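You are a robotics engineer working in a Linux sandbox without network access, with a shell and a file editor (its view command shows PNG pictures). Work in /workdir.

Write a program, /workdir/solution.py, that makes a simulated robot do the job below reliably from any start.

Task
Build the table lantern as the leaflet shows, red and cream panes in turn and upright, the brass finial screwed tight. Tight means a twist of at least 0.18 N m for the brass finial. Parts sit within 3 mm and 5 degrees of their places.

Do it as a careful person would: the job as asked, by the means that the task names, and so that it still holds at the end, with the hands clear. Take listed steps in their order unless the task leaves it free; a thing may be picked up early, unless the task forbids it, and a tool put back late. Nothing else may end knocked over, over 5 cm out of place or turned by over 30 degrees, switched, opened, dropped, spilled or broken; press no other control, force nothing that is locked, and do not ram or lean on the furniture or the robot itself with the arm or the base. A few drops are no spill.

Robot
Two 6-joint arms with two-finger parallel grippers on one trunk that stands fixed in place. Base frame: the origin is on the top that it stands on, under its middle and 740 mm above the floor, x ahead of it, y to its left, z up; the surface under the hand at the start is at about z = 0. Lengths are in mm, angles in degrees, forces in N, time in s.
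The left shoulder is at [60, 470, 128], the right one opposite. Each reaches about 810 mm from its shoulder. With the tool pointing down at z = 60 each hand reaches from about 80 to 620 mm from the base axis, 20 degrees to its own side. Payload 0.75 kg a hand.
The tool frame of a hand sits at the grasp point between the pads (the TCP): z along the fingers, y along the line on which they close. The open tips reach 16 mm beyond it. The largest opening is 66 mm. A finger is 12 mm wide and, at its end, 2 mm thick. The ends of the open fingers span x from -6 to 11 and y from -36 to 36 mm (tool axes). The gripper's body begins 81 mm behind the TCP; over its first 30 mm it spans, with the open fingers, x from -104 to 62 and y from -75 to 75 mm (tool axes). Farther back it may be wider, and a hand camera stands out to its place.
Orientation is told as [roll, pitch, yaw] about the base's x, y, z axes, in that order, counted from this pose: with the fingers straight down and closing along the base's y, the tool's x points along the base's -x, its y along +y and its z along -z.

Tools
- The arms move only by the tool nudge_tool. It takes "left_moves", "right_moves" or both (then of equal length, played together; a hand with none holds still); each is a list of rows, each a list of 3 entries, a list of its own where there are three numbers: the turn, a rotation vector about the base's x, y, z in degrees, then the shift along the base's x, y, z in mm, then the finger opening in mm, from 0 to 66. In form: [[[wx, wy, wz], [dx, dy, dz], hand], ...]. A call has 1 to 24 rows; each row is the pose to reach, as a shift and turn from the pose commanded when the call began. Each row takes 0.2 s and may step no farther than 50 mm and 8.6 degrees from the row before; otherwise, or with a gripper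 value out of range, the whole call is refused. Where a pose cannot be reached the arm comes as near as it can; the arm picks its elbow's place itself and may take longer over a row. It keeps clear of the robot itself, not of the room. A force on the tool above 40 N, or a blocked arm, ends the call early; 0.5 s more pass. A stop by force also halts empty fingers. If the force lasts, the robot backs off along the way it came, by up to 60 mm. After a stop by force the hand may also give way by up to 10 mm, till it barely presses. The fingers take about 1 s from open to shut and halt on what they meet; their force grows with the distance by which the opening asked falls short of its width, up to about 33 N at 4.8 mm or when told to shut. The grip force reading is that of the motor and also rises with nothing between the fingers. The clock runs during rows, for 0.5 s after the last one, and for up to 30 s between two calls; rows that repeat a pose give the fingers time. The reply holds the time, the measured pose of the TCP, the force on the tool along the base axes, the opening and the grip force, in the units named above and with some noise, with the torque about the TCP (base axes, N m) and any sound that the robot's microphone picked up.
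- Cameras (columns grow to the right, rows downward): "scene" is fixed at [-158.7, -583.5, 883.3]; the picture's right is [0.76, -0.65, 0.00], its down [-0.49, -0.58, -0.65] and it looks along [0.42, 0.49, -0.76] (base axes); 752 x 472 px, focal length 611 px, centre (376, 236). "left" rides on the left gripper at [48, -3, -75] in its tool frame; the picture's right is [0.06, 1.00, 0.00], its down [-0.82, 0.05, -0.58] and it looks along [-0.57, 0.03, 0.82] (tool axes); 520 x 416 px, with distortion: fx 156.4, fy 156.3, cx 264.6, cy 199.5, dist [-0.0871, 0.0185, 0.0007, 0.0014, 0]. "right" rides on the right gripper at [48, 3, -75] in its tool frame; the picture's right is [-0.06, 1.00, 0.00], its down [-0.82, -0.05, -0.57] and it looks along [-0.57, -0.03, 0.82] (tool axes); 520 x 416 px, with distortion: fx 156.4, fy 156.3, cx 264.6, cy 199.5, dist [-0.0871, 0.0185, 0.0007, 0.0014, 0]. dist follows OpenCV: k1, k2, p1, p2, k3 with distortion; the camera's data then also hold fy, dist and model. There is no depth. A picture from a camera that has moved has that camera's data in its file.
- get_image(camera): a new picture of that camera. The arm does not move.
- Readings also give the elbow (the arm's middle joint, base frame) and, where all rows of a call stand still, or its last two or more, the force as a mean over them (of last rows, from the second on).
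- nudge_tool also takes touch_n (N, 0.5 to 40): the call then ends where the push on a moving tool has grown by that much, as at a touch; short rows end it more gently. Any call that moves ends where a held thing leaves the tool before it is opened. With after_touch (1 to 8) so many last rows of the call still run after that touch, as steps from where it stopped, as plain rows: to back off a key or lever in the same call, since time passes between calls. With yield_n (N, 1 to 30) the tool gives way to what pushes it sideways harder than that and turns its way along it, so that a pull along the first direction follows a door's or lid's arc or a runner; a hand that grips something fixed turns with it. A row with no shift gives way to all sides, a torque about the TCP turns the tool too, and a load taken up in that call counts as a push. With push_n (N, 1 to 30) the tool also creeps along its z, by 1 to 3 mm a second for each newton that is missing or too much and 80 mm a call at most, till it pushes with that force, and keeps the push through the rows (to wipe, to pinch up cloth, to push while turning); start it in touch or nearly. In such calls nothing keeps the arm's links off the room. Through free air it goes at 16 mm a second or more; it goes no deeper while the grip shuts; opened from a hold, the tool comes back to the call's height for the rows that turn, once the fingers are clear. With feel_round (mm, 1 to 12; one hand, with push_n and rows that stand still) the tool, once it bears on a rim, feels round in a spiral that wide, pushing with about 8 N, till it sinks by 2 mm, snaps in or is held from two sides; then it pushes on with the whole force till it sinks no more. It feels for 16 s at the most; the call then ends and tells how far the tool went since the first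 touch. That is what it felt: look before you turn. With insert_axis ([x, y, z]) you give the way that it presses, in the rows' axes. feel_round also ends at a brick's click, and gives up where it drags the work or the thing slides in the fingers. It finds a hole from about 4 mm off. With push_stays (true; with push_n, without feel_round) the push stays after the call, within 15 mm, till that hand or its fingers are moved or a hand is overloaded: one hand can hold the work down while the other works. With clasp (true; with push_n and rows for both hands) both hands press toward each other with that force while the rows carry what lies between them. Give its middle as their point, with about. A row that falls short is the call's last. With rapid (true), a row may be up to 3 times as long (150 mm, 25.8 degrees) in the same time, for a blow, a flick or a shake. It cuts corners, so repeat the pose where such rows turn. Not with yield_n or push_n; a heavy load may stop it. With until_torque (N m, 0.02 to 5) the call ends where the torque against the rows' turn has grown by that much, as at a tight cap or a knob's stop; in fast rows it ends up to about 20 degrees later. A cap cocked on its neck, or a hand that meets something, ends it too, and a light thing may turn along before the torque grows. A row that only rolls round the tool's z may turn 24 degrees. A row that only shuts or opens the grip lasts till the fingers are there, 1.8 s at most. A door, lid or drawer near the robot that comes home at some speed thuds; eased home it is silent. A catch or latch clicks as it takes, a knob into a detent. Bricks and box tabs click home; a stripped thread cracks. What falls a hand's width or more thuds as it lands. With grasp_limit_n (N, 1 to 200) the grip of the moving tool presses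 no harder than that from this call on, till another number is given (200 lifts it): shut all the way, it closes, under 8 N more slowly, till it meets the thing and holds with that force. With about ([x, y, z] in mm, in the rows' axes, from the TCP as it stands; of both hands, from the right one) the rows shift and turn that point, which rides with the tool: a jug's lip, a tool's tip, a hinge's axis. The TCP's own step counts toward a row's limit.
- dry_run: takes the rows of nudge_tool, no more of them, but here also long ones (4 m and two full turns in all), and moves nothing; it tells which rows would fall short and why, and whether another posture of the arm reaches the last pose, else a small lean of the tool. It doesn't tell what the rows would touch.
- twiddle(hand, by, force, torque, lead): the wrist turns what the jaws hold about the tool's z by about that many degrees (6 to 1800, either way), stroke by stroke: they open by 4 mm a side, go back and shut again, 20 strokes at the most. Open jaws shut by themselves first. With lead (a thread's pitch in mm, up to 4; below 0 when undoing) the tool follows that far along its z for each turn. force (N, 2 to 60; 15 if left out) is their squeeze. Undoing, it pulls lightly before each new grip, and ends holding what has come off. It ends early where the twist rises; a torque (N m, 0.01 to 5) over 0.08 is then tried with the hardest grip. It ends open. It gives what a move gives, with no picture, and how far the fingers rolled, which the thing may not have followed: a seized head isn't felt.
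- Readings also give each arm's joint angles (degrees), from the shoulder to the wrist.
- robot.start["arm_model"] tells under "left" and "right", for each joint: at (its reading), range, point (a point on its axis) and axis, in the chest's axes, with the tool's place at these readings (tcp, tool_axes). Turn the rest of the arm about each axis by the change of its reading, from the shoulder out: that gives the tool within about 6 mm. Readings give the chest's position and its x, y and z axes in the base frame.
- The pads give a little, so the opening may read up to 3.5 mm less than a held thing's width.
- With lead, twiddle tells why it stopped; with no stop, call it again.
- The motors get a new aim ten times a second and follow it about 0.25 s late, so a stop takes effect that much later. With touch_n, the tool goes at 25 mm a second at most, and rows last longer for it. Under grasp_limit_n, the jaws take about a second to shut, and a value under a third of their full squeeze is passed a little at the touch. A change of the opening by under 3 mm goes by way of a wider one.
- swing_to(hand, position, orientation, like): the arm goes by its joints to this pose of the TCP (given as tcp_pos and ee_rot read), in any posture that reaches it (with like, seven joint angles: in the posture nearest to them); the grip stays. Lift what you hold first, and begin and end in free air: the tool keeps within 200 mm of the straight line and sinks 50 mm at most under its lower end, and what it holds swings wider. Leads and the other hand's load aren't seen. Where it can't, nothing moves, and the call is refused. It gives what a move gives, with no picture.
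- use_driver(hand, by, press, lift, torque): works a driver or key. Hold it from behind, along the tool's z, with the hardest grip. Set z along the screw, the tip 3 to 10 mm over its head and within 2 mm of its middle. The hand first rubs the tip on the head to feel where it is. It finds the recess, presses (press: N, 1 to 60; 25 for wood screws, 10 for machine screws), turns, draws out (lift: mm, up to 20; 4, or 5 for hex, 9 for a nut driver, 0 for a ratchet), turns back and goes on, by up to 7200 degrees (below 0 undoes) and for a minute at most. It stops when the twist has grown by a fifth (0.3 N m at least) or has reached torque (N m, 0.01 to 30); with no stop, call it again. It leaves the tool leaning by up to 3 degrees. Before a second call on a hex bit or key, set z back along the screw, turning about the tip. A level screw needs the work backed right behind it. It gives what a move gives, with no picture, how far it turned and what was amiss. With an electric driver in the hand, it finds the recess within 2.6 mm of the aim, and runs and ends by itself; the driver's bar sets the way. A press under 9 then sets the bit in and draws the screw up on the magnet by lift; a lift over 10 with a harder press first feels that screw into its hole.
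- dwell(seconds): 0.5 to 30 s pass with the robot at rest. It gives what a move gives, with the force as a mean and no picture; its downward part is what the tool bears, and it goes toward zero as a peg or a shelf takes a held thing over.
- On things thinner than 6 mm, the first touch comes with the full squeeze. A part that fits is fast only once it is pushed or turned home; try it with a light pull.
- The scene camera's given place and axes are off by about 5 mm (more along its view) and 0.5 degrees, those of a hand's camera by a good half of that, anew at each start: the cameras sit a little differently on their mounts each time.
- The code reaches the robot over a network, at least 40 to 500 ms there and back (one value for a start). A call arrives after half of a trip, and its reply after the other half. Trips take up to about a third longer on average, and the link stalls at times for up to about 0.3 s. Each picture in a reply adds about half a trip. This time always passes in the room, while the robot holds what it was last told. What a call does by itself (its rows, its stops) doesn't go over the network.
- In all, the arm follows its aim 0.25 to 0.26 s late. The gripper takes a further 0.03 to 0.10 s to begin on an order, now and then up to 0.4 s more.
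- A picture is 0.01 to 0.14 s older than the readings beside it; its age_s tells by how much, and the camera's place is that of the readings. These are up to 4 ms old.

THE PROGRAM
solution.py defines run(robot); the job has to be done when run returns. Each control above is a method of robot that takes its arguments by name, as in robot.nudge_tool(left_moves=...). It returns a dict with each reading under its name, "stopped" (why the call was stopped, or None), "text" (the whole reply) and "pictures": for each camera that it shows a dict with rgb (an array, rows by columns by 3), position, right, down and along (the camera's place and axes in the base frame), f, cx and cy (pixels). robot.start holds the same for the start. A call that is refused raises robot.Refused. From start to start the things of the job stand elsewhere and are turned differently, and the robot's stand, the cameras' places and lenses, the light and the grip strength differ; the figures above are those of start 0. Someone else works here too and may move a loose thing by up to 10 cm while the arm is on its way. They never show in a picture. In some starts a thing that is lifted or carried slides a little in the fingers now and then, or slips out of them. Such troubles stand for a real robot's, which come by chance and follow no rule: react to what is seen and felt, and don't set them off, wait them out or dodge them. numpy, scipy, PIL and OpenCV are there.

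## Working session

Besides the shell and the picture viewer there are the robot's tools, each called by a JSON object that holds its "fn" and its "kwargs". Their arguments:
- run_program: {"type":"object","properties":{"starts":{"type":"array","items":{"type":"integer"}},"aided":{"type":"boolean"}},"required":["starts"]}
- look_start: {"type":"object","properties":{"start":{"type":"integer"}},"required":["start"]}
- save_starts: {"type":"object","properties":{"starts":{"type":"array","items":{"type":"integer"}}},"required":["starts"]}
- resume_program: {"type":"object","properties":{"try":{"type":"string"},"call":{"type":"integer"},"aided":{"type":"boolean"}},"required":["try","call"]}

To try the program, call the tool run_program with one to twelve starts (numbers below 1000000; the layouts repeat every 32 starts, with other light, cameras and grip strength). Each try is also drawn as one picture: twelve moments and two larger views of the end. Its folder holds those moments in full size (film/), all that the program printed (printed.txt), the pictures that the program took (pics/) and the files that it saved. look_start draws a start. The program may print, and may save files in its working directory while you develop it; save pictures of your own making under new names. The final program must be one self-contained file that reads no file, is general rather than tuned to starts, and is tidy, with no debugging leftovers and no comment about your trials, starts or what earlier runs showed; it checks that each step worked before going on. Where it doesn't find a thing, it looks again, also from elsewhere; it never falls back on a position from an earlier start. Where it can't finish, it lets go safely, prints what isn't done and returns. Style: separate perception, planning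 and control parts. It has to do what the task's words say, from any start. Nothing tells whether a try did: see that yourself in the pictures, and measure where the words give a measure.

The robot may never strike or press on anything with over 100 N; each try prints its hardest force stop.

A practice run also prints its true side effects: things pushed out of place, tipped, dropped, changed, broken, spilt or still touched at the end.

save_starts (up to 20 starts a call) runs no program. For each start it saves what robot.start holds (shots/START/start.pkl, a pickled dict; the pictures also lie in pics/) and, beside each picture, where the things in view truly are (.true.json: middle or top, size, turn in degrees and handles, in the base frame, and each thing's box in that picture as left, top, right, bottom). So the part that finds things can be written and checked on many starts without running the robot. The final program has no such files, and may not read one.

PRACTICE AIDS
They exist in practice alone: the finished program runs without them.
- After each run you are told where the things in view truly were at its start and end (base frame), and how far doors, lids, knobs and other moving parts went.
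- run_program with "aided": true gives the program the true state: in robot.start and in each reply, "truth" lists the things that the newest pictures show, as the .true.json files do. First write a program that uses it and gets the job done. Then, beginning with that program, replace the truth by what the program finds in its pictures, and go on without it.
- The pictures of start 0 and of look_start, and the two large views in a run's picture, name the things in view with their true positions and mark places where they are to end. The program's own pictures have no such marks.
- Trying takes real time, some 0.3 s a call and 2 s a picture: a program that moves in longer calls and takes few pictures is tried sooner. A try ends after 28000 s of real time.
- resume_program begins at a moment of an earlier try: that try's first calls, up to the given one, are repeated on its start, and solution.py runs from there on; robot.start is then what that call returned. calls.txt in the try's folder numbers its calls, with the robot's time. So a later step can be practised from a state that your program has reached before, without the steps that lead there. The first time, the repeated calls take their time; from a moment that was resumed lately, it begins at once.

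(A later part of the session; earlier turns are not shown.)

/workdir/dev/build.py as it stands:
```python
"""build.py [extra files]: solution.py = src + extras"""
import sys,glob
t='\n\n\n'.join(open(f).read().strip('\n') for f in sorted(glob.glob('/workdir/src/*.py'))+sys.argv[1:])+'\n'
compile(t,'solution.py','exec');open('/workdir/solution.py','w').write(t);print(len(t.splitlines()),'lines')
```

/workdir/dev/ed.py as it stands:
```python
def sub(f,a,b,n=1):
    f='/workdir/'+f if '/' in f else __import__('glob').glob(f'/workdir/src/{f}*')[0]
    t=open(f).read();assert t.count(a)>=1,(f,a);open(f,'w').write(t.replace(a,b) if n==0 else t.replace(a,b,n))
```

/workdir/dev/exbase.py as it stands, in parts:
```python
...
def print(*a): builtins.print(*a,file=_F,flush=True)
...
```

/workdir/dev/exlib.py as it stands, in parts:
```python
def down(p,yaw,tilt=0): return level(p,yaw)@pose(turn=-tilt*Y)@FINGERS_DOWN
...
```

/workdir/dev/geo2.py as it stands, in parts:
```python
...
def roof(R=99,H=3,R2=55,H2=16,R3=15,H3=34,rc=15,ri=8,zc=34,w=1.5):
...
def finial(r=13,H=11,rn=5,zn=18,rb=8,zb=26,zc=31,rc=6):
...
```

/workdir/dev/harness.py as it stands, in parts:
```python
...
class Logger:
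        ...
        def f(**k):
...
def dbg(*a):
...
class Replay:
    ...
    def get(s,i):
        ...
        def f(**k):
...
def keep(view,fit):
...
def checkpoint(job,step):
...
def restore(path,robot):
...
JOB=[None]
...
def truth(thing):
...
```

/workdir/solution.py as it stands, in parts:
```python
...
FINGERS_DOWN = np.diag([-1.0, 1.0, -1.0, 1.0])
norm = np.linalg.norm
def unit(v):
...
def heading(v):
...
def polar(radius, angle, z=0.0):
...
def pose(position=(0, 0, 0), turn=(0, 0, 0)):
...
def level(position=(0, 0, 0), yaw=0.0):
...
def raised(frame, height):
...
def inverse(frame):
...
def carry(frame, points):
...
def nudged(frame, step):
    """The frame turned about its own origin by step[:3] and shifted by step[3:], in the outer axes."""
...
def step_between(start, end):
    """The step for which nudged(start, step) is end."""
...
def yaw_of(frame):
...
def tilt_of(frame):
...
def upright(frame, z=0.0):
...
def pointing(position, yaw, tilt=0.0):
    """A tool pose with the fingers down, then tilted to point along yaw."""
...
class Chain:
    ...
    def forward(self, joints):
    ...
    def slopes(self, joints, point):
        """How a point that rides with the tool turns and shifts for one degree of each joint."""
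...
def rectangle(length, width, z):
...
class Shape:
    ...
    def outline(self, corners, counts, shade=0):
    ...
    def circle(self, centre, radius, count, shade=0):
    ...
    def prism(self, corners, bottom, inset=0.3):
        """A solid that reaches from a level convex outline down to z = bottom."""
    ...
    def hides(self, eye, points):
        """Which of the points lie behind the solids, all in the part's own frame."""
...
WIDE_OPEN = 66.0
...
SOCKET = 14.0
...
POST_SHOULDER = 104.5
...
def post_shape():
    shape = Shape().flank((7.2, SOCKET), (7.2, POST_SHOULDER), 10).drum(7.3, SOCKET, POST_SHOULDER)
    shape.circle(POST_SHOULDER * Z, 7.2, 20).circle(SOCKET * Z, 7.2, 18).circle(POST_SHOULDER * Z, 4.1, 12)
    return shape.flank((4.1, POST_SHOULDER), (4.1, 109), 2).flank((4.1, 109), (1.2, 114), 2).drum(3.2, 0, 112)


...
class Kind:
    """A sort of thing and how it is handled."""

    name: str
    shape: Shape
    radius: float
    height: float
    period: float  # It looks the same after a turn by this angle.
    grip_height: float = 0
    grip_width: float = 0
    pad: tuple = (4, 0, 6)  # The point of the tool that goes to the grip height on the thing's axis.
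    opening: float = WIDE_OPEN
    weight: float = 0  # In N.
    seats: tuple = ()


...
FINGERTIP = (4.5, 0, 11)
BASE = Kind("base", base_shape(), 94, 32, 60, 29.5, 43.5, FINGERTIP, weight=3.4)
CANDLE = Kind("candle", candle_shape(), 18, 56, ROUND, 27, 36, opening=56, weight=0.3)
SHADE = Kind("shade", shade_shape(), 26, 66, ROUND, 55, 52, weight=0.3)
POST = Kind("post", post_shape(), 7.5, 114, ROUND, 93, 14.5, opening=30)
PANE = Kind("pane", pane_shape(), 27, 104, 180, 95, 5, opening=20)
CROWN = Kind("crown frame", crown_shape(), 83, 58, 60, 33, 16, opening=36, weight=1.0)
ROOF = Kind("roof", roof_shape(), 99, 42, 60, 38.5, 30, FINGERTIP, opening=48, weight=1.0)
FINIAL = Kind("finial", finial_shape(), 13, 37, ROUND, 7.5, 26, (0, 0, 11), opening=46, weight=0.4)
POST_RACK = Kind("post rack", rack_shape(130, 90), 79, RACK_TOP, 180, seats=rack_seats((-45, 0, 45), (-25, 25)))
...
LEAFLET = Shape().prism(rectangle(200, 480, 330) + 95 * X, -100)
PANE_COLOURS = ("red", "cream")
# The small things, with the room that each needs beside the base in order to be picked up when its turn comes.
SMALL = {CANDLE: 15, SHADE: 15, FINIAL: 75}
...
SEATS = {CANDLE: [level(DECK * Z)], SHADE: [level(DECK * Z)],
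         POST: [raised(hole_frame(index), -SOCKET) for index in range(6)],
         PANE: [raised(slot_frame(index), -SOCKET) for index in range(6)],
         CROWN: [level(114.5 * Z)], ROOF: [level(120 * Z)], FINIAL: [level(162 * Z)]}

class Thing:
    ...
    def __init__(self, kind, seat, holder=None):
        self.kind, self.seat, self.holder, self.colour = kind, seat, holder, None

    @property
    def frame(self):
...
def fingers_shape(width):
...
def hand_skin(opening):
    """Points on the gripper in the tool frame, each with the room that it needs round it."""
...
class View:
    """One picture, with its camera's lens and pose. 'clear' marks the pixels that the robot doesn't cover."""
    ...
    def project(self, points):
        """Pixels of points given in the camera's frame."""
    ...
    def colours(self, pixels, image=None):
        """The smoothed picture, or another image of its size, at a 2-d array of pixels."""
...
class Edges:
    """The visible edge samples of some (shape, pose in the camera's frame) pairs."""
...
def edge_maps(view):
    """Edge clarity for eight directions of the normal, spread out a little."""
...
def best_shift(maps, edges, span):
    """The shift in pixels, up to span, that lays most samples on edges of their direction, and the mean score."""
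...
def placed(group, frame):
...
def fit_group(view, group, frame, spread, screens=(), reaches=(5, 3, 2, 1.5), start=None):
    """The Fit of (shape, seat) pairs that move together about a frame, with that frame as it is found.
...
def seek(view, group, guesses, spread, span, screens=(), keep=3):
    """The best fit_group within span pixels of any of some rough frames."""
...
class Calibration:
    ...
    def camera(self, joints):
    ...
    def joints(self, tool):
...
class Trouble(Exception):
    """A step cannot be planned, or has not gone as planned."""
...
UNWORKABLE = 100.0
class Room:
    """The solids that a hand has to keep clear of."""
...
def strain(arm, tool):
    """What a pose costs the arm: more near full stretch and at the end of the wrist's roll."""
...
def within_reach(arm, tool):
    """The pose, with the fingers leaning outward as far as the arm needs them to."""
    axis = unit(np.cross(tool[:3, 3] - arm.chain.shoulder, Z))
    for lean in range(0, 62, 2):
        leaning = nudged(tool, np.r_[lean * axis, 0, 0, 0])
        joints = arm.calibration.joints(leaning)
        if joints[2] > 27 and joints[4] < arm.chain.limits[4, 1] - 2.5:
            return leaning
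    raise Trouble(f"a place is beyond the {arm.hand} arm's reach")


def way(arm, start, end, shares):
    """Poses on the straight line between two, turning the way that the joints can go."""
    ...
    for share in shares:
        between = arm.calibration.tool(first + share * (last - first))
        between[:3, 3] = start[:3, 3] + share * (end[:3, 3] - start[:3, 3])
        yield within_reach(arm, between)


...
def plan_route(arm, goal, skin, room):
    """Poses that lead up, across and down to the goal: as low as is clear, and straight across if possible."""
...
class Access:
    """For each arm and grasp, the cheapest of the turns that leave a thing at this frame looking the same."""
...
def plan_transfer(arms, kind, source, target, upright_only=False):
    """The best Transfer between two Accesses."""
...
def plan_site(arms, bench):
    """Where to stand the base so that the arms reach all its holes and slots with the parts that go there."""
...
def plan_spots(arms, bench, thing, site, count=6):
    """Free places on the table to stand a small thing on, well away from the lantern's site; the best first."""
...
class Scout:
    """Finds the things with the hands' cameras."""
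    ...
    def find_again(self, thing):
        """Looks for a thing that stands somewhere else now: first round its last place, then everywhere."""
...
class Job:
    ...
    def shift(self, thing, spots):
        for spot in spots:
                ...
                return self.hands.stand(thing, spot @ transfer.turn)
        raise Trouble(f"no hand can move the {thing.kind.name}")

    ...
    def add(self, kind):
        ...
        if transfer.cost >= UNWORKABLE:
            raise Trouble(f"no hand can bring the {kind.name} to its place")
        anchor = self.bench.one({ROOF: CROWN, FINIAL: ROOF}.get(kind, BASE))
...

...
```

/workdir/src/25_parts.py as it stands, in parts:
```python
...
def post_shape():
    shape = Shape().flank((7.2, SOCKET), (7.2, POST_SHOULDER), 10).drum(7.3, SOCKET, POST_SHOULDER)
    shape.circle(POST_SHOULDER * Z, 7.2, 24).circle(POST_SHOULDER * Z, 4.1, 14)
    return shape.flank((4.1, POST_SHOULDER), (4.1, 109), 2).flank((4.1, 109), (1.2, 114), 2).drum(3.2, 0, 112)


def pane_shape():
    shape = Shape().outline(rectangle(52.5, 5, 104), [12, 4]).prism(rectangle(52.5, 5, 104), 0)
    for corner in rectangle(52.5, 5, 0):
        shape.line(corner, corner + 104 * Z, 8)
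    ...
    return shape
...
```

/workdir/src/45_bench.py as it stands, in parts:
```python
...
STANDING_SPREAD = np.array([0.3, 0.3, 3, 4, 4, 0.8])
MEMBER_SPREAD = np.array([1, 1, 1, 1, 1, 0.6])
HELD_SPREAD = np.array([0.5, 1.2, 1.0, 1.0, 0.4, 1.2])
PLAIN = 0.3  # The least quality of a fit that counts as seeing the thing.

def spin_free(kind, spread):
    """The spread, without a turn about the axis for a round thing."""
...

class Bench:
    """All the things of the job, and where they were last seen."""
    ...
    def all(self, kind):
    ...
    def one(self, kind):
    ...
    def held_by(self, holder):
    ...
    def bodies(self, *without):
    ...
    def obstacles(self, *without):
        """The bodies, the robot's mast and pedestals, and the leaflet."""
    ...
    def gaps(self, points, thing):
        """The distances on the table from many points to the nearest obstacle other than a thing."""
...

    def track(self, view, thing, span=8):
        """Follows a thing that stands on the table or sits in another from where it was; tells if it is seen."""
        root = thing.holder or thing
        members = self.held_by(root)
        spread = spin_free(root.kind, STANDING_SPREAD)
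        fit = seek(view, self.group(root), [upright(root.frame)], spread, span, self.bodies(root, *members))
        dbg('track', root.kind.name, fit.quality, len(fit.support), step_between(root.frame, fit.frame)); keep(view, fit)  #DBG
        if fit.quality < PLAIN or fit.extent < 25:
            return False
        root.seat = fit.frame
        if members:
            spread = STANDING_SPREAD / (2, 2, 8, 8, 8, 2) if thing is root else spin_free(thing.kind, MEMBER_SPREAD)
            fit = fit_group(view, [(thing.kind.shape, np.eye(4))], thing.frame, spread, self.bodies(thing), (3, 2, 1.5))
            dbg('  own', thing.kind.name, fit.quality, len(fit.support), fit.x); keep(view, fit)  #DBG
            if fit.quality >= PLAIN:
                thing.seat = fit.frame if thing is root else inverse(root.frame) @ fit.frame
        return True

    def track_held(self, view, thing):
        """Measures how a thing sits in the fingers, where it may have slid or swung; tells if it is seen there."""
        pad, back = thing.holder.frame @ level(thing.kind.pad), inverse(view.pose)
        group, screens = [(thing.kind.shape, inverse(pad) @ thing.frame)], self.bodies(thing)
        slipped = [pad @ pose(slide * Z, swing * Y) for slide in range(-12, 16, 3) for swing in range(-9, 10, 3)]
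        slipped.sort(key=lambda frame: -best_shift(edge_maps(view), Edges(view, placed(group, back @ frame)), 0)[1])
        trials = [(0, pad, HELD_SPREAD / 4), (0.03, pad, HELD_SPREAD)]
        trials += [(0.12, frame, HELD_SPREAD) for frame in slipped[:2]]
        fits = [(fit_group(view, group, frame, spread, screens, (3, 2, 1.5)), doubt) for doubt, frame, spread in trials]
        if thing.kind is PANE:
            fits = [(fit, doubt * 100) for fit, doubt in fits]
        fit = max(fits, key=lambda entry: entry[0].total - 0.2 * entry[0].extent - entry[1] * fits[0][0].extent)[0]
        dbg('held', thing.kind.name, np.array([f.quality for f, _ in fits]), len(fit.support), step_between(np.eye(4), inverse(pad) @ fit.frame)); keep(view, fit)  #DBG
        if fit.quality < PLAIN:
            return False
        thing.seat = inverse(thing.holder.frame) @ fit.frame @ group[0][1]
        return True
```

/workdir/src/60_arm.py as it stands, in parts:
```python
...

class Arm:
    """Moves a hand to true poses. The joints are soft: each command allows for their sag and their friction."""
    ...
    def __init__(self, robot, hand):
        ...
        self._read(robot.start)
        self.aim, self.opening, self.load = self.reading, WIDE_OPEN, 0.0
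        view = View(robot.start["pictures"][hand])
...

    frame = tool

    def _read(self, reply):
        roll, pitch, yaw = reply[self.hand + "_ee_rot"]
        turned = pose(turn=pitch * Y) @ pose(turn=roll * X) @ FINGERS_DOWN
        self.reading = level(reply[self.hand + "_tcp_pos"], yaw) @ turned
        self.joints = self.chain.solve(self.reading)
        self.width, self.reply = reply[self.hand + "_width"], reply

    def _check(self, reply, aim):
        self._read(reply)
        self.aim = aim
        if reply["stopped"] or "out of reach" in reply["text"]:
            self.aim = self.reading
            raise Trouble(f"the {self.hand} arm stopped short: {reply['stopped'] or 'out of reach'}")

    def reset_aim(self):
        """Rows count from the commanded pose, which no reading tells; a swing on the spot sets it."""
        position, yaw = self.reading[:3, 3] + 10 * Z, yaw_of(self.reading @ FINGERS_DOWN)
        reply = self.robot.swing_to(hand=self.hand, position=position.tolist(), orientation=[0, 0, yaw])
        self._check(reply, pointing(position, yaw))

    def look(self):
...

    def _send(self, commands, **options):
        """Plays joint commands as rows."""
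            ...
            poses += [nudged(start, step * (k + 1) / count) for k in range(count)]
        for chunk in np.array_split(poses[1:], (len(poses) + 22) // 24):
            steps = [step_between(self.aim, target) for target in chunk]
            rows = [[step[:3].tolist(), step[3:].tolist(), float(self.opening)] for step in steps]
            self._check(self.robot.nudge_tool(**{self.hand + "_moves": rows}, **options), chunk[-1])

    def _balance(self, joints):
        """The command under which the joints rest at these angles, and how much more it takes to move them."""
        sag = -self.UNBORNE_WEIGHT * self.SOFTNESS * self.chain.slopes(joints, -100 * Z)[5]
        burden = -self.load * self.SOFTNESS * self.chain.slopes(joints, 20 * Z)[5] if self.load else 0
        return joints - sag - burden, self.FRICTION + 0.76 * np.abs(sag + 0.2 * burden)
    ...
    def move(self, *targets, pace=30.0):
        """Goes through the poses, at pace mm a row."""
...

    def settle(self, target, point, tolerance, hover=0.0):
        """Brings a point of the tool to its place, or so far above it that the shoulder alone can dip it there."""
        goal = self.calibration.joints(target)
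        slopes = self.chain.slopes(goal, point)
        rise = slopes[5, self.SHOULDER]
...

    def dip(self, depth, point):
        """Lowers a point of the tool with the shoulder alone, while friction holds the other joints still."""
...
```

```bash
cd /workdir/dev; python - <<'E'
from ed import sub
sub('25_','''    shape.circle(POST_SHOULDER * Z, 7.2, 24).circle(POST_SHOULDER * Z, 4.1, 14)''','''    shape.circle(POST_SHOULDER * Z, 7.2, 20).circle(SOCKET * Z, 7.2, 18).circle(POST_SHOULDER * Z, 4.1, 12)''')
sub('25_','''outline(rectangle(52.5, 5, 104), [12, 4]).prism(rectangle(52.5, 5, 104), 0)
''','''outline(rectangle(52.5, 5, 104), [12, 2]).outline(rectangle(52.5, 3, 0), [10, 1])
    shape.prism(rectangle(52.5, 5, 104), 0.5)
''')
sub('25_','''    weight: float = 0  # In N.
''','''    weight: float = 0  # In N.
    entry: float = 0  # How far above its seat it first meets what guides it there.
''')
sub('25_','weight=3.4','weight=4.2')
sub('25_','opening=56, weight=0.3','opening=56, weight=0.3, entry=8')
sub('25_','55, 52, weight=0.3','55, 52, weight=0.3, entry=8')
sub('25_','opening=30','opening=30, entry=SOCKET')
sub('25_','opening=20','opening=20, entry=SOCKET')
sub('25_','opening=36, weight=1.0','opening=36, weight=1.0, entry=9.5')
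sub('25_','opening=48, weight=1.0','opening=48, weight=1.0, entry=8')
sub('25_','opening=46, weight=0.4','opening=46, weight=0.4, entry=5')
sub('25_','FINIAL: [level(162 * Z)]}','FINIAL: [level(167.3 * Z)]}\nTHREAD, PITCH = 5.3, 1.0  # From its seat on the stud, the finial screws down by this much.')
sub('25_','''        self.kind, self.seat, self.holder, self.colour = kind, seat, holder, None
''','''        self.kind, self.seat, self.holder, self.colour = kind, seat, holder, None
        self.origin = self.goal = None  # While it is carried: (holder, seat) from where and to where.
''')
# planning: lean and steer about the pivot
sub('50_','''    for lean in range(0, 62, 2):
        leaning = nudged(tool, np.r_[lean * axis, 0, 0, 0])''','''    for lean in range(0, 62, 2):
        leaning = nudged(tool @ level(arm.pivot), np.r_[lean * axis, 0, 0, 0]) @ level(-arm.pivot)''')
sub('50_','''        between[:3, 3] = start[:3, 3] + share * (end[:3, 3] - start[:3, 3])''','''        between[:3, 3] += carry(start + share * (end - start) - between, arm.pivot)''')
# arm
sub('60_','''self.aim, self.opening, self.load = self.reading, WIDE_OPEN, 0.0''','''self.aim, self.aim_known, self.opening, self.cargo = self.reading, False, WIDE_OPEN, None''')
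sub('60_','''    frame = tool
''','''    frame = tool

    @property
    def pivot(self):
        """The point of the tool that is steered: the foot of what it carries, or else the grasp point."""
        return self.cargo.seat[:3, 3] if self.cargo else np.zeros(3)

    @property
    def twist(self):
        """The torque against a clockwise turn of the tool, in N m."""
        return -float(self.reading[:3, 2] @ self.reply[self.hand + "_ft_torque"])
''')
sub('60_','''            self.aim = self.reading
            raise Trouble(f"the {self.hand} arm stopped short: {reply['stopped'] or 'out of reach'}")''','''            self.aim, self.aim_known = self.chain.forward(self._balance(self.joints)[0]), False
            raise Halted(f"the {self.hand} arm stopped short: {reply['stopped'] or 'out of reach'}")''')
sub('60_','''class Arm:''','''class Halted(Trouble):
    """A move has ended early."""


class Arm:''')
sub('60_','''        position, yaw = self.reading[:3, 3] + 10 * Z, yaw_of(self.reading @ FINGERS_DOWN)
        reply = self.robot.swing_to(hand=self.hand, position=position.tolist(), orientation=[0, 0, yaw])
        self._check(reply, pointing(position, yaw))''','''        aim = raised(self.reading, 10)
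        reply = self.robot.swing_to(hand=self.hand, position=aim[:3, 3].tolist(),
                                    orientation=self.reply[self.hand + "_ee_rot"],
                                    like=self.reply[self.hand + "_joint angles"])
        self._check(reply, aim)
        self.aim_known = True''')
sub('60_','a swing on the spot sets it','a short swing in free air sets it')
sub('60_','(len(poses) + 22) // 24','(len(poses) + 19) // 21')
sub('60_','def _send(self, commands, **options):','def _send(self, commands):')
sub('60_','''            steps = [step_between(self.aim, target) for target in chunk]
            rows = [[step[:3].tolist(), step[3:].tolist(), float(self.opening)] for step in steps]
            self._check(self.robot.nudge_tool(**{self.hand + "_moves": rows}, **options), chunk[-1])
''','''            self._nudge([step_between(self.aim, target) for target in chunk])
''')
sub('60_','''    def _send(self''','''    def _nudge(self, steps, **options):
        rows = [[step[:3].tolist(), step[3:].tolist(), float(self.opening)] for step in steps]
        self._check(self.robot.nudge_tool(**{self.hand + "_moves": rows}, **options), nudged(self.aim, steps[-1]))

    def _send(self''')
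sub('60_','''        burden = -self.load * self.SOFTNESS * self.chain.slopes(joints, 20 * Z)[5] if self.load else 0''','''        load = self.cargo.kind.weight if self.cargo else 0
        burden = -load * self.SOFTNESS * self.chain.slopes(joints, 20 * Z)[5] if load else 0''')
sub('60_','def settle(self, target, point, tolerance','def settle(self, target, tolerance')
sub('60_','Brings a point of the tool to its place','Brings the pivot to its place')
sub('60_','slopes(goal, point)','slopes(goal, self.pivot)')
t=open('/workdir/src/60_arm.py').read()
t=t[:t.index('    def dip(')]+'''    def dip(self, depth, keep_pressing=False):
        """Lowers the pivot with the shoulder alone, while friction holds the other joints still."""
        rest, friction = self._balance(self.joints)
        step = -depth / self.chain.slopes(self.joints, self.pivot)[5, self.SHOULDER] * np.eye(6)[self.SHOULDER]
        commands = [rest + np.sign(step) * friction + share * step for share in (0.25, 0.5, 0.75, 1, 1, 1)]
        self._send(commands[:4] if keep_pressing else [*commands, rest + step])

    def relax(self):
        """Stops pushing against whatever the hand touches."""
        self._send([self._balance(self.joints)[0]])

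    def roll(self, angle, rows, **options):
        """Turns the tool about its own axis, clockwise as seen from the wrist."""
        turn = np.r_[angle * self.aim[:3, 2], 0, 0, 0]
        self._nudge([turn * (row + 1) / rows for row in range(rows)], **options)

    def room_to_roll(self):
        """How far the tool can roll clockwise, and (below zero) the other way."""
        return self.joints[5] - self.chain.limits[5] - (10, -10)

    def grip(self, opening):
        self.opening = opening
        self._nudge([np.zeros(6)])

    def holds(self, kind):
        return max(kind.grip_width - 6, 2) < self.width and "left the tool" not in self.reply["text"]
'''
open('/workdir/src/60_arm.py','w').write(t)

# bench
t=open('/workdir/src/45_bench.py').read()
t=t[:t.index('    def track(')]+'''    def track(self, view, thing, span=8):
        """Follows a thing that stands on the table or sits in another from where it was; tells if it is seen."""
        root = thing.holder or thing
        members = self.held_by(root)
        spread = spin_free(root.kind, STANDING_SPREAD)
        fit = seek(view, self.group(root), [upright(root.frame)], spread, span, self.bodies(root, *members))
        dbg('track', root.kind.name, fit.quality, len(fit.support), step_between(root.frame, fit.frame)); keep(view, fit)  #DBG
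        if fit.quality < PLAIN or fit.extent < 25:
            return False
        root.seat = fit.frame
        if not members:
            return True
        spread = STANDING_SPREAD / (2, 2, 8, 8, 8, 2) if thing is root else spin_free(thing.kind, MEMBER_SPREAD)
        fit = fit_group(view, [(thing.kind.shape, np.eye(4))], thing.frame, spread, self.bodies(thing), (3, 2, 1.5))
        dbg('  own', thing.kind.name, fit.quality, len(fit.support), fit.x); keep(view, fit)  #DBG
        if fit.quality >= PLAIN:
            thing.seat = fit.frame if thing is root else inverse(root.frame) @ fit.frame
        return thing is root or fit.quality >= PLAIN

    def track_held(self, view, thing):
        """Measures how a thing sits in the fingers, with the camera of the hand that holds it.

        Of a slim thing, that camera sees too little to tell how it has swung or slid.
        """
        pad = thing.holder.frame @ level(thing.kind.pad)
        trials = [(0, pad, HELD_SPREAD / 4)]
        if thing.kind in SLIM:
            trials = [(0, pad, HELD_SPREAD / (3, 99, 3, 99, 3, 99))]
        else:
            trials += [(0.03, pad, HELD_SPREAD), *((0.12, frame, HELD_SPREAD) for frame in slips(view, thing, 12))]
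        self._refit_held(view, thing, trials)

    def track_side(self, view, thing):
        """Measures how a thing sits in the fingers, with the camera of the other hand."""
        tool = thing.holder.frame
        fit = seek(view, [(fingers_shape(thing.holder.width), np.eye(4))], [tool], HAND_SPREAD, 0)
        dbg('fingers', fit.quality, fit.x); keep(view, fit)  #DBG
        if fit.quality >= PLAIN:
            view.pose = tool @ inverse(fit.frame) @ view.pose
        self._refit_held(view, thing, [(0, frame, SLIPPED_SPREAD) for frame in slips(view, thing, 24)])

    def _refit_held(self, view, thing, trials):
        """Takes the best fit of some trials, each a handicap, a frame for the pad and a spread."""
        seat = level(-np.array(thing.kind.pad)) @ thing.seat
        fits = [(fit_group(view, [(thing.kind.shape, seat)], frame, spread, self.bodies(thing), (3, 2, 1.5)), handicap)
                for handicap, frame, spread in trials]
        fit = max(fits, key=lambda entry: entry[0].total - 0.2 * entry[0].extent - entry[1] * fits[0][0].extent)[0]
        dbg('held', thing.kind.name, np.array([f.quality for f, _ in fits]), len(fit.support), step_between(np.eye(4), seat @ inverse(thing.frame) @ fit.frame)); keep(view, fit)  #DBG
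        if fit.quality >= PLAIN:
            thing.seat = inverse(thing.holder.frame) @ fit.frame @ seat

    def has_stayed(self, thing, before, after):
        """Tells from two views of the fixed camera that a dark thing still covers the same part of the table."""
        points = np.vstack([carry(frame, shape.skin) for shape, frame in placed(self.group(thing), thing.frame)])
        for shape, frame in self.bodies(thing, *self.held_by(thing)):
            points = points[~shape.hides(carry(inverse(frame), after.pose[:3, 3]), carry(inverse(frame), points))]
        if len(points) < 20:
            return True
        pixels = after.project(carry(inverse(after.pose), points))[None]
        old, new = (view.colours(pixels).mean(2) / view.smooth.mean() for view in (before, after))
        dbg('STAYED', np.mean(new > 1.8 * old + 0.1), len(points))  #DBG
        return np.mean(new > 1.8 * old + 0.1) < 0.1
'''
t=t.replace('''class Bench:''','''def slips(view, thing, limit):
    """The likeliest frames for the spot where a thing was gripped, if it has slid or swung by up to limit."""
    pad, back = thing.holder.frame @ level(thing.kind.pad), inverse(view.pose)
    group, steps = [(thing.kind.shape, inverse(pad) @ thing.frame)], range(-limit, limit + 1, 3)
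    frames = [pad @ pose(slide * Z, swing * Y) for slide in steps for swing in steps]
    frames.sort(key=lambda frame: -best_shift(edge_maps(view), Edges(view, placed(group, back @ frame)), 0)[1])
    return frames[:3]


class Bench:''').replace('''PLAIN = 0.3''','''SLIPPED_SPREAD = np.array([0.02, 3, 0.02, 2, 0.02, 3])
HAND_SPREAD = np.array([0.1, 0.2, 0.1, 2.5, 0.8, 2.5])
PLAIN = 0.3''')
open('/workdir/src/45_bench.py','w').write(t)
sub('25_','''PANE_COLOURS = (''','''SLIM = (POST, PANE)
COVERS = (CROWN, ROOF)  # In the fingers, these hide the lantern from the hand's camera.
PANE_COLOURS = (''')
E
cat > /workdir/src/70_hands.py <<'E'
# ======================================================================================
# Control: taking things and letting them go
# ======================================================================================

class Missing(Trouble):
    """A thing is not where it was."""

    def __init__(self, thing):
        super().__init__(f"the {thing.kind.name} is not where it was")
        self.thing = thing.holder or thing


class Hands:
    """Both arms. One works at a time, while the other waits at its own side."""

    def __init__(self, robot):
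        self.robot, self.arms = robot, [Arm(robot, hand) for hand in ("left", "right")]
        self.bench, self.parked = Bench([arm.chain.shoulder for arm in self.arms]), set()

    def _other(self, arm):
        return self.arms[arm is self.arms[0]]

    def _go(self, arm, goal):
        skin = hand_skin(round(max(arm.width, arm.opening)))
        if arm.cargo:
            skin = np.vstack([skin, np.pad(carry(arm.cargo.seat, arm.cargo.kind.shape.skin), ((0, 0), (0, 1)))])
        arm.move(*plan_route(arm, goal, skin, Room(self.bench.obstacles(arm.cargo))))
        dbg('went', arm.hand, goal[:3, 3], step_between(goal, arm.tool))  #DBG

    def park(self, arm):
        if arm not in self.parked:
            self._go(arm, pointing(arm.chain.shoulder * (1, 0.95, 0) + (240, 0, 240), 0))
            self.parked.add(arm)

    def travel(self, arm, goal):
        self.park(self._other(arm))
        self.parked.discard(arm)
        self._go(arm, goal)

    def rise(self, arm, height):
        arm.move(raised(arm.tool, height), pace=12)
        if not arm.aim_known:
            arm.reset_aim()

    def overview(self):
        return View(self.robot.get_image(camera="scene")["pictures"]["scene"])

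    def see(self, arm, thing):
        """Measures where a thing is. One that doesn't show well is taken to sit where it did in its holder."""
        view = arm.look()
        if not self.bench.track(view, thing) and not self.bench.track(view, thing.holder or thing, span=22):
            raise Missing(thing)

    def watch(self, arm, anchor=None):
        """Measures how the cargo sits in the fingers, and where the thing is that it goes to."""
        if not arm.holds(arm.cargo.kind):
            raise Trouble(f"the {arm.cargo.kind.name} has left the fingers")
        view = arm.look()
        self.bench.track_held(view, arm.cargo)
        if anchor and not self.bench.track(view, anchor):
            raise Missing(anchor)

    def confirm(self, arm, thing):
        """Tells if a thing sits in its seat; looks from where the hand is, then from other sides."""
        if self.bench.track(arm.look(), thing):
            return True
        top = thing.frame[:3, 3] + (thing.kind.height + 45) * Z
        for turn in (0, -60, 60):
            self.travel(arm, pointing(top, heading(top - arm.chain.shoulder) + turn))
            if self.bench.track(arm.look(), thing):
                return True
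        return False

    def present(self, arm):
        """Holds the cargo up to the other hand's camera, which sees it from the side."""
        other, grasp = self._other(arm), inverse(arm.cargo.seat)
        tool = level(yaw=90 - heading(grasp[:3, 1])) @ grasp
        tool[:3, 3] = 240, 60 * arm.side, 255
        self.travel(arm, tool)
        self.parked.discard(other)
        other.opening = WIDE_OPEN
        self._go(other, pointing(arm.cargo.frame[:3, 3] + (0, 135 * other.side, 35), 90 * arm.side, 45))
        self.bench.track_side(other.look(), arm.cargo)
        truth(arm.cargo)  #DBG

    def take(self, thing, transfer):
        arm, kind = transfer.arm, thing.kind

        def above(height):
            return raised(thing.frame @ transfer.grasp, height)

        clear = kind.height - kind.grip_height + 25
        arm.opening = kind.opening
        self.travel(arm, above(clear))
        self.see(arm, thing)
        arm.move(above(clear - 5), above(3 if kind.pad[2] > 8 else 0), pace=12)
        self.see(arm, thing)
        arm.settle(above(0), 0.9)
        drift = step_between(np.eye(4), inverse(arm.tool) @ above(0))
        arm.grip(0)
        dbg('GRASP', kind.name, drift, 'width', arm.width)  #DBG
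        if not arm.holds(kind) or arm.width > kind.grip_width + 3:
            arm.grip(kind.opening)
            raise Missing(thing)
        thing.origin, thing.goal = (thing.holder, thing.seat), None
        thing.holder, thing.seat = arm, pose(drift[3:] * (1, 0, 1), drift[1] * Y) @ inverse(transfer.grasp)
        arm.cargo = thing
        arm.move(raised(arm.tool, 30), pace=6)
        self.watch(arm)

    def let_go(self, arm, holder, seat):
        thing, arm.cargo = arm.cargo, None
        thing.holder, thing.seat = holder, seat
        arm.relax()
        arm.grip(thing.kind.opening)
        self.rise(arm, thing.kind.height - thing.kind.grip_height + 25)

    def stand(self, arm, spot):
        """Stands the cargo on the table."""
        thing = arm.cargo
        self.travel(arm, raised(spot, 20) @ inverse(thing.seat))
        self.watch(arm)
        arm.move(raised(spot, 4) @ inverse(thing.seat), pace=6)
        for _ in range(3):
            arm.dip(thing.frame[2, 3] + 3)
            dbg('stood', step_between(spot, thing.frame))  #DBG
            if thing.frame[2, 3] < 1.5:
                break
        self.let_go(arm, None, upright(thing.frame))
        self.see(arm, thing)
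E
cat > /workdir/src/72_fitting.py <<'E'
# ======================================================================================
# Control: fitting a part into its seat
# ======================================================================================

# Where a part is tried until it goes in, beside the place that the pictures tell: one list for each attempt.
NEAR_TAPS = [np.zeros(3), np.zeros(3), polar(1.3, 0), polar(1.3, 180)]
WIDE_TAPS = [polar(2.3, angle) for angle in (0, 180, 45, 225, 135, 315, 90, 270)]
ATTEMPTS = (NEAR_TAPS, [*NEAR_TAPS[1:], polar(1.3, 90), polar(1.3, 270)], [np.zeros(3), *WIDE_TAPS])


class Fitting:
    """Brings an arm's cargo into a seat, which is given in the frame of an anchor."""

    def __init__(self, hands, arm, anchor, seat):
        self.hands, self.arm, self.anchor, self.seat = hands, arm, anchor, seat
        self.thing, self.kind, self.root = arm.cargo, arm.cargo.kind, anchor.holder or anchor
        self.thing.goal = self.root, inverse(self.root.frame) @ anchor.frame @ seat

    def _above(self, height, aside=(0, 0, 0)):
        return raised(level(aside) @ self.anchor.frame @ self.seat, height) @ inverse(self.thing.seat)

    def _offset(self):
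        return self.thing.frame[:3, 3] - (self.anchor.frame @ self.seat)[:3, 3]

    def _watch(self):
        self.hands.watch(self.arm, None if self.kind in COVERS else self.anchor)

    def _lane(self):
        """Where, beside its seat, the part goes down. For a pane there is little room between the posts."""
        if self.kind is not PANE or self.anchor.kind is not BASE:
            return np.zeros(3)
        inward = -unit(self.anchor.frame[:3, :2] @ self.seat[:2, 3])
        return min((18 * inward, -22 * inward),
                   key=lambda aside: strain(self.arm, self._above(60, aside)) + aside @ inward / 100)

    def _approach(self, overview):
        lane, entry = self._lane(), self.kind.entry
        self.hands.travel(self.arm, self._above(OVERHEAD[self.kind], lane))
        self._watch()
        if overview and not self.hands.bench.has_stayed(self.root, overview, self.hands.overview()):
            raise Missing(self.root)
        if self.kind in SLIM:
            self.arm.move(self._above(OVERHEAD[self.kind] - 4, lane), self._above(entry + 18, lane), pace=16)
            self._watch()
        self.arm.move(self._above(self._offset()[2] - 3, lane), self._above(entry + 8), self._above(entry + 4), pace=8)
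        self._watch()

    def _enter(self, taps):
        """Lowers the part lightly at one place after another; tells if it has gone in."""
        entry = self.kind.entry
        for tap in carry(level(yaw=yaw_of(self.arm.tool)), taps):
            self.arm.settle(self._above(entry, tap), 0.55, hover=3.5)
            before = self._offset()  #DBG
            self.arm.dip(self._offset()[2] - entry + 5)
            self._watch()
            dbg('TAP', self.kind.name, tap[:2], before, step_between(self.anchor.frame @ self.seat, self.thing.frame)); truth(self.thing)  #DBG
            if self._offset()[2] < entry - 2.3:
                return True
            self.arm.dip(-4)
        return False

    def _push_home(self):
        """Tells if the part has come to rest at the height of its seat."""
        self.arm.move(self._above(-1, self._offset() * (1, 1, 0)), pace=3)
        for _ in range(2):
            if self._offset()[2] > 1.5 or self.kind in COVERS:
                self.arm.dip(5)
            self._watch()
            dbg('SEATED', self.kind.name, step_between(self.anchor.frame @ self.seat, self.thing.frame)); truth(self.thing)  #DBG
            if self._offset()[2] < 2.2:
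                return self._offset()[2] > -2.5 or self.kind not in COVERS
        return False

    def carry_out(self, overview=None):
        """Leaves the part seated and still in the fingers. An overview shows where the anchor was measured."""
        for taps in ATTEMPTS:
            self._approach(overview)
            if self._enter(taps) and self._push_home():
                return
            clear, lane = self.kind.entry + 18, self._lane()
            self.arm.move(self._above(clear - 8, self._offset() * (1, 1, 0)), self._above(clear, lane),
                          self._above(OVERHEAD[self.kind], lane), pace=10)
            if self.kind in SLIM:
                self.hands.present(self.arm)
        raise Trouble(f"the {self.kind.name} does not go into its place")
E
cat > /workdir/src/73_screwing.py <<'E'
# ======================================================================================
# Control: screwing the finial down
# ======================================================================================

# Readings of the twist, in N m. They hold some 0.03 of the wrist's friction; from 0.3 on the posts give way.
TWIST_NEEDED, TWIST_WANTED = 0.215, 0.25


class Screwing:
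    """Turns the finial, which sits on its stud, in long strokes of the wrist until it is tight."""

    def __init__(self, hands, arm, finial):
        self.hands, self.arm, self.finial = hands, arm, finial

    def _release(self):
        self.arm.cargo = None
        self.arm.relax()
        self.arm.grip(FINIAL.opening)

    def _grasp(self, pad):
        """Closes the fingers on the finial, with the wrist wound back."""
        def above(height):
            place = self.finial.frame[:3, 3] + (FINIAL.grip_height + height) * Z
            return pointing(place, heading(place - self.arm.chain.shoulder) + roll) @ level(-np.array(pad))

        roll = self.arm.chain.limits[5, 1] - 15
        if norm((above(0) - self.arm.tool)[:3, 3]) > 8:
            self.hands.travel(self.arm, above(30))
            self.hands.see(self.arm, self.finial)
            self.arm.move(above(25), above(2), pace=12)
        else:
            self.arm.roll(self.arm.room_to_roll()[1], 15)
        self.hands.see(self.arm, self.finial)
        self.arm.settle(above(0), 0.7)
        self.arm.grip(0)
        if not self.arm.holds(FINIAL):
            self._release()
            raise Missing(self.finial)

    def _stroke(self):
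        """Turns the finial as far as the wrist goes, and lets go; tells if it has met the roof."""
        start = self.arm.joints[5]
        self.arm.dip(3, keep_pressing=True)
        try:
            self.arm.roll(self.arm.room_to_roll()[0], 24, until_torque=0.1)
            snug = False
        except Halted:
            snug = True
        dbg('STROKE', start - self.arm.joints[5], self.arm.twist, self.arm.tool[:3, 3], self.finial.seat[:3, 3]); truth(self.finial)  #DBG
        self.finial.seat = raised(self.finial.seat, (self.arm.joints[5] - start) * PITCH / 360)
        self._release()
        if snug:
            self.hands.rise(self.arm, 35)
        return snug

    def _tighten(self):
        """Turns on in small steps, then eases off so that the posts stand straight again; gives the twist reached."""
        twists, reached = [0.0], 0.0
        while reached < TWIST_WANTED and twists[-1] > reached - 0.07 and len(twists) < 16:
            self.arm.roll(3.5, 3)
            twists.append(self.arm.twist)
            reached = max(reached, np.mean(twists[-2:]))
        dbg('TIGHTEN', np.array(twists), self.arm.width); truth(self.finial)  #DBG
        for _ in range(5):
            self.arm.roll(-2.5, 2)
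            dbg('  ease', self.arm.twist)  #DBG
            if self.arm.twist < 0:
                break
        self._release()
        return reached

    def carry_out(self):
        if self.arm.cargo:
            self.finial.holder, self.finial.seat = self.finial.goal
            self.arm.cargo = None
            self._stroke()
        snug, slips_left = False, 3
        for _ in range(20):
            self._grasp((2.5, 0, 10) if snug else FINIAL.pad)
            if not snug:
                snug = self._stroke()
                continue
            twist = self._tighten()
            snug, slips_left = twist > 0.1, slips_left - 1
            if twist >= TWIST_NEEDED or slips_left < 0:
                break
        self.hands.rise(self.arm, 55)
E
cat > /workdir/src/80_job.py <<'E'
# ======================================================================================
# The job
# ======================================================================================

class Job:
    """The steps of the leaflet, and what is done when one of them goes wrong."""

    def __init__(self, robot):
        self.hands = Hands(robot)
        self.arms, self.bench, self.scout = self.hands.arms, self.hands.bench, Scout(self.hands)
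        self.astray = []

    def _access(self, kind, frame, *without):
        return Access(self.arms, kind, frame, Room(self.bench.obstacles(*without)))

    def _shift(self, thing, spots):
        """Stands a thing on the first of the spots that a hand can bring it to."""
        source = self._access(thing.kind, thing.frame, thing)
        for spot in spots:
            transfer = plan_transfer(self.arms, thing.kind, source, self._access(thing.kind, spot, thing))
            if transfer.cost < UNWORKABLE:
                dbg('SHIFT', thing.kind.name, spot[:2, 3], transfer.arm.hand, transfer.cost, 180 - tilt_of(transfer.grasp))  #DBG
                self.hands.take(thing, transfer)
                self.hands.stand(transfer.arm, spot @ transfer.turn)
                return
        raise Trouble(f"no hand can move the {thing.kind.name}")

    def set_out(self):
        base, site = self.bench.one(BASE), plan_site(self.arms, self.bench)
        moving = norm(step_between(upright(base.frame), site)) > 0.1
        for kind, needed in SMALL.items():
            thing = self.bench.one(kind)
            if kind.shape.gaps(thing.frame, site[:3, 3]) - BASE.radius < needed and (moving or kind is FINIAL):
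                self._shift(thing, plan_spots(self.arms, self.bench, thing, site))
        if moving:
            self._shift(base, [site])

    def _add(self, kind):
        base = self.bench.one(BASE)
        thing, seat, transfer = plan_next(self.arms, self.bench, kind)
        if transfer.cost >= UNWORKABLE and kind in SMALL:
            self._shift(thing, plan_spots(self.arms, self.bench, thing, base.frame))
            thing, seat, transfer = plan_next(self.arms, self.bench, kind)
        dbg('ADD', kind.name, thing.frame[:2, 3], (base.frame @ seat)[:2, 3], transfer.arm.hand, transfer.cost, 180 - tilt_of(transfer.grasp))  #DBG
        if transfer.cost >= UNWORKABLE:
            raise Trouble(f"no hand can bring the {kind.name} to its place")
        arm, seat, overview = transfer.arm, seat @ transfer.turn, None
        anchor = self.bench.one({ROOF: CROWN, FINIAL: ROOF}.get(kind, BASE))
        if kind in COVERS:
            self.hands.travel(arm, raised(base.frame @ seat @ transfer.grasp, max(OVERHEAD[kind], 40)))
            self.hands.see(arm, anchor)
            overview = self.hands.overview()
        self.hands.take(thing, transfer)
        below = np.eye(4) if anchor is base else SEATS[anchor.kind][0] @ level(yaw=60 * round(yaw_of(anchor.seat) / 60))
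        Fitting(self.hands, arm, anchor, inverse(below) @ seat).carry_out(overview)
        if kind is FINIAL:
            checkpoint(self, 99)  #DBG
            Screwing(self.hands, arm, thing).carry_out()
        else:
            self.hands.let_go(arm, *thing.goal)
        if not self.hands.confirm(arm, thing):
            raise Lost(f"the {kind.name} has not stayed in its place")
        dbg('LEFT', kind.name, step_between(seat, thing.seat)); truth(thing)  #DBG

    def add_all(self, kind):
        while any(thing.holder is not self.bench.one(BASE) for thing in self.bench.all(kind)):
            checkpoint(self, ORDER.index(kind) + 1)  #DBG
            self._add(kind)

    def _trace(self, arm):
        """Finds out what has become of a cargo that has left the fingers."""
        thing = arm.cargo
        last = thing.frame
        near = [(holder, seat) for holder, seat in filter(None, (thing.origin, thing.goal))
                if holder and norm((holder.frame @ seat - last)[:2, 3]) < 8]
        self.hands.let_go(arm, *(near[0] if near else (None, upright(last))))
        if near and self.hands.confirm(arm, thing):
            return
        if thing.kind in SLIM:
            raise Lost(f"a {thing.kind.name} has fallen out of the fingers")
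        thing.holder, thing.seat = None, upright(last)
        self.astray.append(thing)

    def _put_back(self, arm):
        holder, seat = arm.cargo.origin
        if holder:
            Fitting(self.hands, arm, holder, seat).carry_out()
            self.hands.let_go(arm, holder, seat)
        else:
            self.hands.stand(arm, upright(seat))

    def _recover(self):
        """Empties the hands, and finds the things that have gone astray."""
        for arm in self.arms:
            if arm.cargo and not arm.holds(arm.cargo.kind):
                self._trace(arm)
            if not arm.aim_known:
                self.hands.rise(arm, 35)
        for arm in self.arms:
            if arm.cargo:
                self._put_back(arm)
        while self.astray:
            self.scout.find_again(self.astray[-1])
            self.astray.pop()

    def persist(self, step, *arguments):
        for attempt in itertools.count():
            try:
                self._recover()
                return step(*arguments)
            except Trouble as trouble:
                dbg('TROUBLE', trouble)  #DBG
                if attempt == 5:
                    raise
                if isinstance(trouble, Missing) and trouble.thing not in self.astray:
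                    self.astray.append(trouble.thing)


ORDER = [CANDLE, SHADE, POST, PANE, CROWN, ROOF, FINIAL]
E
cd /workdir/dev; python - <<'E'
from ed import sub
sub('25_','THREAD, PITCH','''# From how far above its seat a part comes straight down, clear of what is there already.
OVERHEAD = {CANDLE: 26, SHADE: 72, POST: 130, PANE: 130, CROWN: 28, ROOF: 65, FINIAL: 25}
THREAD, PITCH''')
sub('50_','''TILTS = (''','''class Lost(Exception):
    """A part is nowhere to be had, so the job cannot go on."""


TILTS = (''')
sub('50_','''def reach_cost(''','''def plan_next(arms, bench, kind):
    """The next part of a kind, its seat and its Transfer, such that the rest of them can follow."""
    base, seats = bench.one(BASE), SEATS[kind]
    waiting = [thing for thing in bench.all(kind) if thing.holder is not base]
    fitted = [(thing, int(np.argmin([norm((seat - thing.seat)[:, 3]) for seat in seats])))
              for thing in bench.all(kind) if thing.holder is base]
    free = sorted(set(range(len(seats))) - {index for _, index in fitted})
    sources = [Access(arms, bench, thing, thing.frame) for thing in waiting]
    targets = {index: Access(arms, bench, waiting[0], base.frame @ seats[index]) for index in free}
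    transfers = {(thing, index): plan_transfer(arms, kind, source, targets[index], kind is FINIAL)
                 for thing, source in zip(waiting, sources) for index in free}

    def in_turn(pairs):
        return len({(PANE_COLOURS.index(thing.colour) + index) % 2 for thing, index in fitted + pairs}) == 1

    pairings = [list(zip(waiting, order)) for order in itertools.permutations(free)]
    pairs = min(filter(in_turn, pairings) if kind is PANE else pairings,
                key=lambda pairs: sum(transfers[pair].cost for pair in pairs))
    thing, index = min(pairs, key=lambda pair: transfers[pair].cost)
    return thing, seats[index], transfers[thing, index]


def reach_cost(''')
sub('50_','''    def __init__(self, arms, kind, frame, room):
''','''    def __init__(self, arms, bench, thing, frame):
        kind, room = thing.kind, Room(bench.obstacles(thing))
''')
sub('80_','''    def _access(self, kind, frame, *without):
        return Access(self.arms, kind, frame, Room(self.bench.obstacles(*without)))

''','')
sub('80_','self._access(thing.kind, thing.frame, thing)','Access(self.arms, self.bench, thing, thing.frame)')
sub('80_','self._access(thing.kind, spot, thing)','Access(self.arms, self.bench, thing, spot)')
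sub('75_','raise Trouble("not found','raise Lost("not found')
sub('75_','raise Trouble(f"the {thing','raise Lost(f"the {thing')
E
cat > ex15.py <<'E'
def main(robot):
    job,step=restore(open('/workdir/dev/resume.txt').read().strip(),robot);JOB[0]=job
    thing=job.bench.one(FINIAL);arm=thing.holder;base=job.bench.one(BASE)
    for a in job.arms: a.cargo=None;a.aim_known=True
    arm.cargo=thing;thing.goal=base,inverse(base.frame)@thing.frame;job.hands.robot=robot
    arm._nudge([np.zeros(6)],grasp_limit_n=20)
    Screwing(job.hands,arm,thing).carry_out()
    job.hands.confirm(arm,thing);truth(thing)
def run(robot):
    robot=Logger(robot)
    try: main(robot)
    except Exception as e: dbg(_tb.format_exc());print('experiment ended early',e)
E
cd ..; python dev/build.py dev/harness.py dev/ex15.py; python -m pyflakes solution.py 2>&1 | head
```

```text
1988 lines
python3.13: No module named pyflakes
```

{"fn": "resume_program", "kwargs": {"try": "016_start103", "call": 477, "aided": true}}

```text
start 103: the program ran to its end; ended at 1094 s after 94 calls; force stops 0; side effects: none; picture: runs/018_start103/film.png
truly, at the start (base frame, mm): battery candle middle [90.0, 50.0, 28.0], turned 1.0 degrees; amber shade middle [423.0, 5.0, 33.0], turned 14.0 degrees; lantern post middle [159.0, 334.0, 63.0], turned 109.0 degrees; red pane middle [142.0, -204.0, 58.0], turned -63.0 degrees; lantern post middle [174.0, 291.0, 63.0], turned 109.0 degrees; cream pane middle [175.0, -267.0, 58.0], turned -63.0 degrees; lantern post middle [189.0, 249.0, 63.0], turned 109.0 degrees; red pane middle [188.0, -180.0, 58.0], turned -63.0 degrees; lantern post middle [206.0, 350.0, 63.0], turned 109.0 degrees; cream pane middle [221.0, -243.0, 58.0], turned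 -63.0 degrees; lantern post middle [221.0, 308.0, 63.0], turned 109.0 degrees; red pane middle [235.0, -156.0, 58.0], turned -63.0 degrees; lantern post middle [236.0, 265.0, 63.0], turned 109.0 degrees; cream pane middle [267.0, -219.0, 58.0], turned -63.0 degrees; crown frame middle [405.0, 289.0, 29.0], turned -125.0 degrees; green roof middle [430.0, -156.0, 21.0], turned -87.0 degrees
truly, at the end (base frame, mm): lantern post middle [231.0, -67.0, 67.0], turned 75.0 degrees; red pane middle [254.0, -40.0, 62.0], turned -130.0 degrees; lantern post middle [162.0, -54.0, 67.0], turned 74.0 degrees; lantern post middle [139.0, 12.0, 67.0], turned 90.0 degrees; red pane middle [219.0, 61.0, 62.0], turned 170.0 degrees; lantern post middle [277.0, -13.0, 67.0], turned 63.0 degrees; cream pane middle [197.0, -60.0, 62.0], turned 170.0 degrees; lantern post middle [253.0, 53.0, 67.0], turned 68.0 degrees; red pane middle [151.0, -21.0, 62.0], turned -71.0 degrees; lantern post middle [184.0, 66.0, 67.0], turned 50.0 degrees; cream pane middle [162.0, 39.0, 62.0], turned -130.0 degrees; green roof middle [208.0, 0.0, 141.0], turned -71.0 degrees; brass finial middle [208.0, -1.0, 181.0], turned -17.0 degrees; lantern base middle [208.0, -1.0, 16.0], turned -10.0 degrees; pane rack middle [205.0, -212.0, 10.0], turned -63.0 degrees; post rack middle [197.0, 302.0, 10.0], turned -71.0 degrees
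```

```bash
cd /workdir; grep -v "settle\|track" runs/018_start103/out.txt | cut -c1-200
```

```text
#480 t914 STROKE 152.19 0.03 [209.72  -0.49 184.11] [ -0.8    0.57 167.56]
#480 t914   TRUE [209.0, -1.0, 187.0] [168.0, 205.0] tilt 0 yaw -160.0 mine [210.61  -0.87 186.18] -25.0
#484 t920   own finial 0.55 52 [ 0.44  0.24  0.   -0.17  0.36 -0.08]
#489 t934 STROKE 324.27 -0.01 [210.04  -1.49 185.52] [ -0.43   0.44 167.04]
#489 t934   TRUE [209.0, -1.0, 186.0] [167.0, 204.0] tilt 0 yaw -125.0 mine [210.23  -0.66 185.98] -25.15
#493 t940   own finial 0.55 52 [ 0.36  0.32  0.   -0.19  0.27 -0.05]
#498 t953 STROKE 324.59 0.03 [210.55  -2.19 182.63] [ -0.11   0.38 166.08]
#498 t953   TRUE [209.0, -1.0, 185.0] [166.0, 203.0] tilt 0 yaw -90.0 mine [210.16  -1.08 184.9 ] -25.05
#502 t959   own finial 0.52 52 [ 0.24  0.14  0.   -0.05  0.16 -0.07]
#507 t973 STROKE 324.61 0.04 [210.25  -2.79 180.22] [  0.04   0.3  165.11]
#507 t973   TRUE [209.0, -2.0, 184.0] [165.0, 203.0] tilt 0 yaw -44.0 mine [210.19  -1.48 183.81] -25.07
#511 t979   own finial 0.55 52 [ 0.27  0.1   0.   -0.02  0.14  0.  ]
#516 t993 STROKE 324.74 0.03 [210.16  -3.39 181.23] [  0.15   0.22 164.21]
#516 t993   TRUE [209.0, -3.0, 183.0] [165.0, 202.0] tilt 0 yaw -10.0 mine [209.96  -1.52 183.02] -24.95
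#520 t999   own finial 0.55 52 [ 0.1  -0.02  0.    0.01  0.05 -0.04]
#524 t1010 STROKE 324.45 0.0 [210.05  -2.79 180.51] [  0.18   0.18 163.27]
#524 t1010   TRUE [209.0, -2.0, 182.0] [164.0, 201.0] tilt 0 yaw 24.0 mine [209.9   -1.6  181.97] -24.86
#528 t1017   own finial 0.56 52 [ 0.15  0.23  0.   -0.16  0.12 -0.04]
#536 t1036 STROKE 324.71 0.04 [209.55  -2.59 180.82] [  0.38   0.21 162.33]
#536 t1036   TRUE [208.0, -2.0, 181.0] [163.0, 200.0] tilt 0 yaw 59.0 mine [209.92  -1.56 181.11] -24.94
#540 t1042   own finial 0.56 39 [ 0.   -0.13 -0.    0.02  0.08 -0.02]
#544 t1051 STOPPED stopped in row 8 (left hand): the torque grew by the amount asked; the commanded pose is now the measured one
#544 t1051 STROKE 84.64 -0.15 [211.05  -1.54 180.4 ] [  0.42   0.14 161.41]
#544 t1051   TRUE [209.0, -2.0, 182.0] [163.0, 200.0] tilt 0 yaw -10.0 mine [209.81  -1.38 180.29] -24.67
#550 t1063 went left [209.97   1.33 209.05] [-0.28 -0.18  0.05  1.02  0.48  1.34]
#551 t1063   own finial 0.66 43 [-0.18 -0.06 -0.    0.05 -0.18  0.06]
#553 t1066   own finial 0.59 40 [-0.09 -0.04 -0.   -0.01 -0.04  0.19]
#565 t1086 TIGHTEN [0.   0.1  0.24 0.2  0.23 0.18 0.17 0.14] 25.4
#565 t1086   TRUE [208.0, 0.0, 183.0] [164.0, 201.0] tilt 0 yaw -24.0 mine [209.16  -1.07 180.33] -24.57
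#566 t1087   ease 0.01
#567 t1088   ease -0.03
#571 t1093   own finial 0.7 43 [-0.03  0.1  -0.    0.01 -0.03  0.05]
#571 t1093   TRUE [208.0, -1.0, 181.0] [163.0, 200.0] tilt 0 yaw -17.0 mine [209.46  -1.44 180.12] -25.36
```

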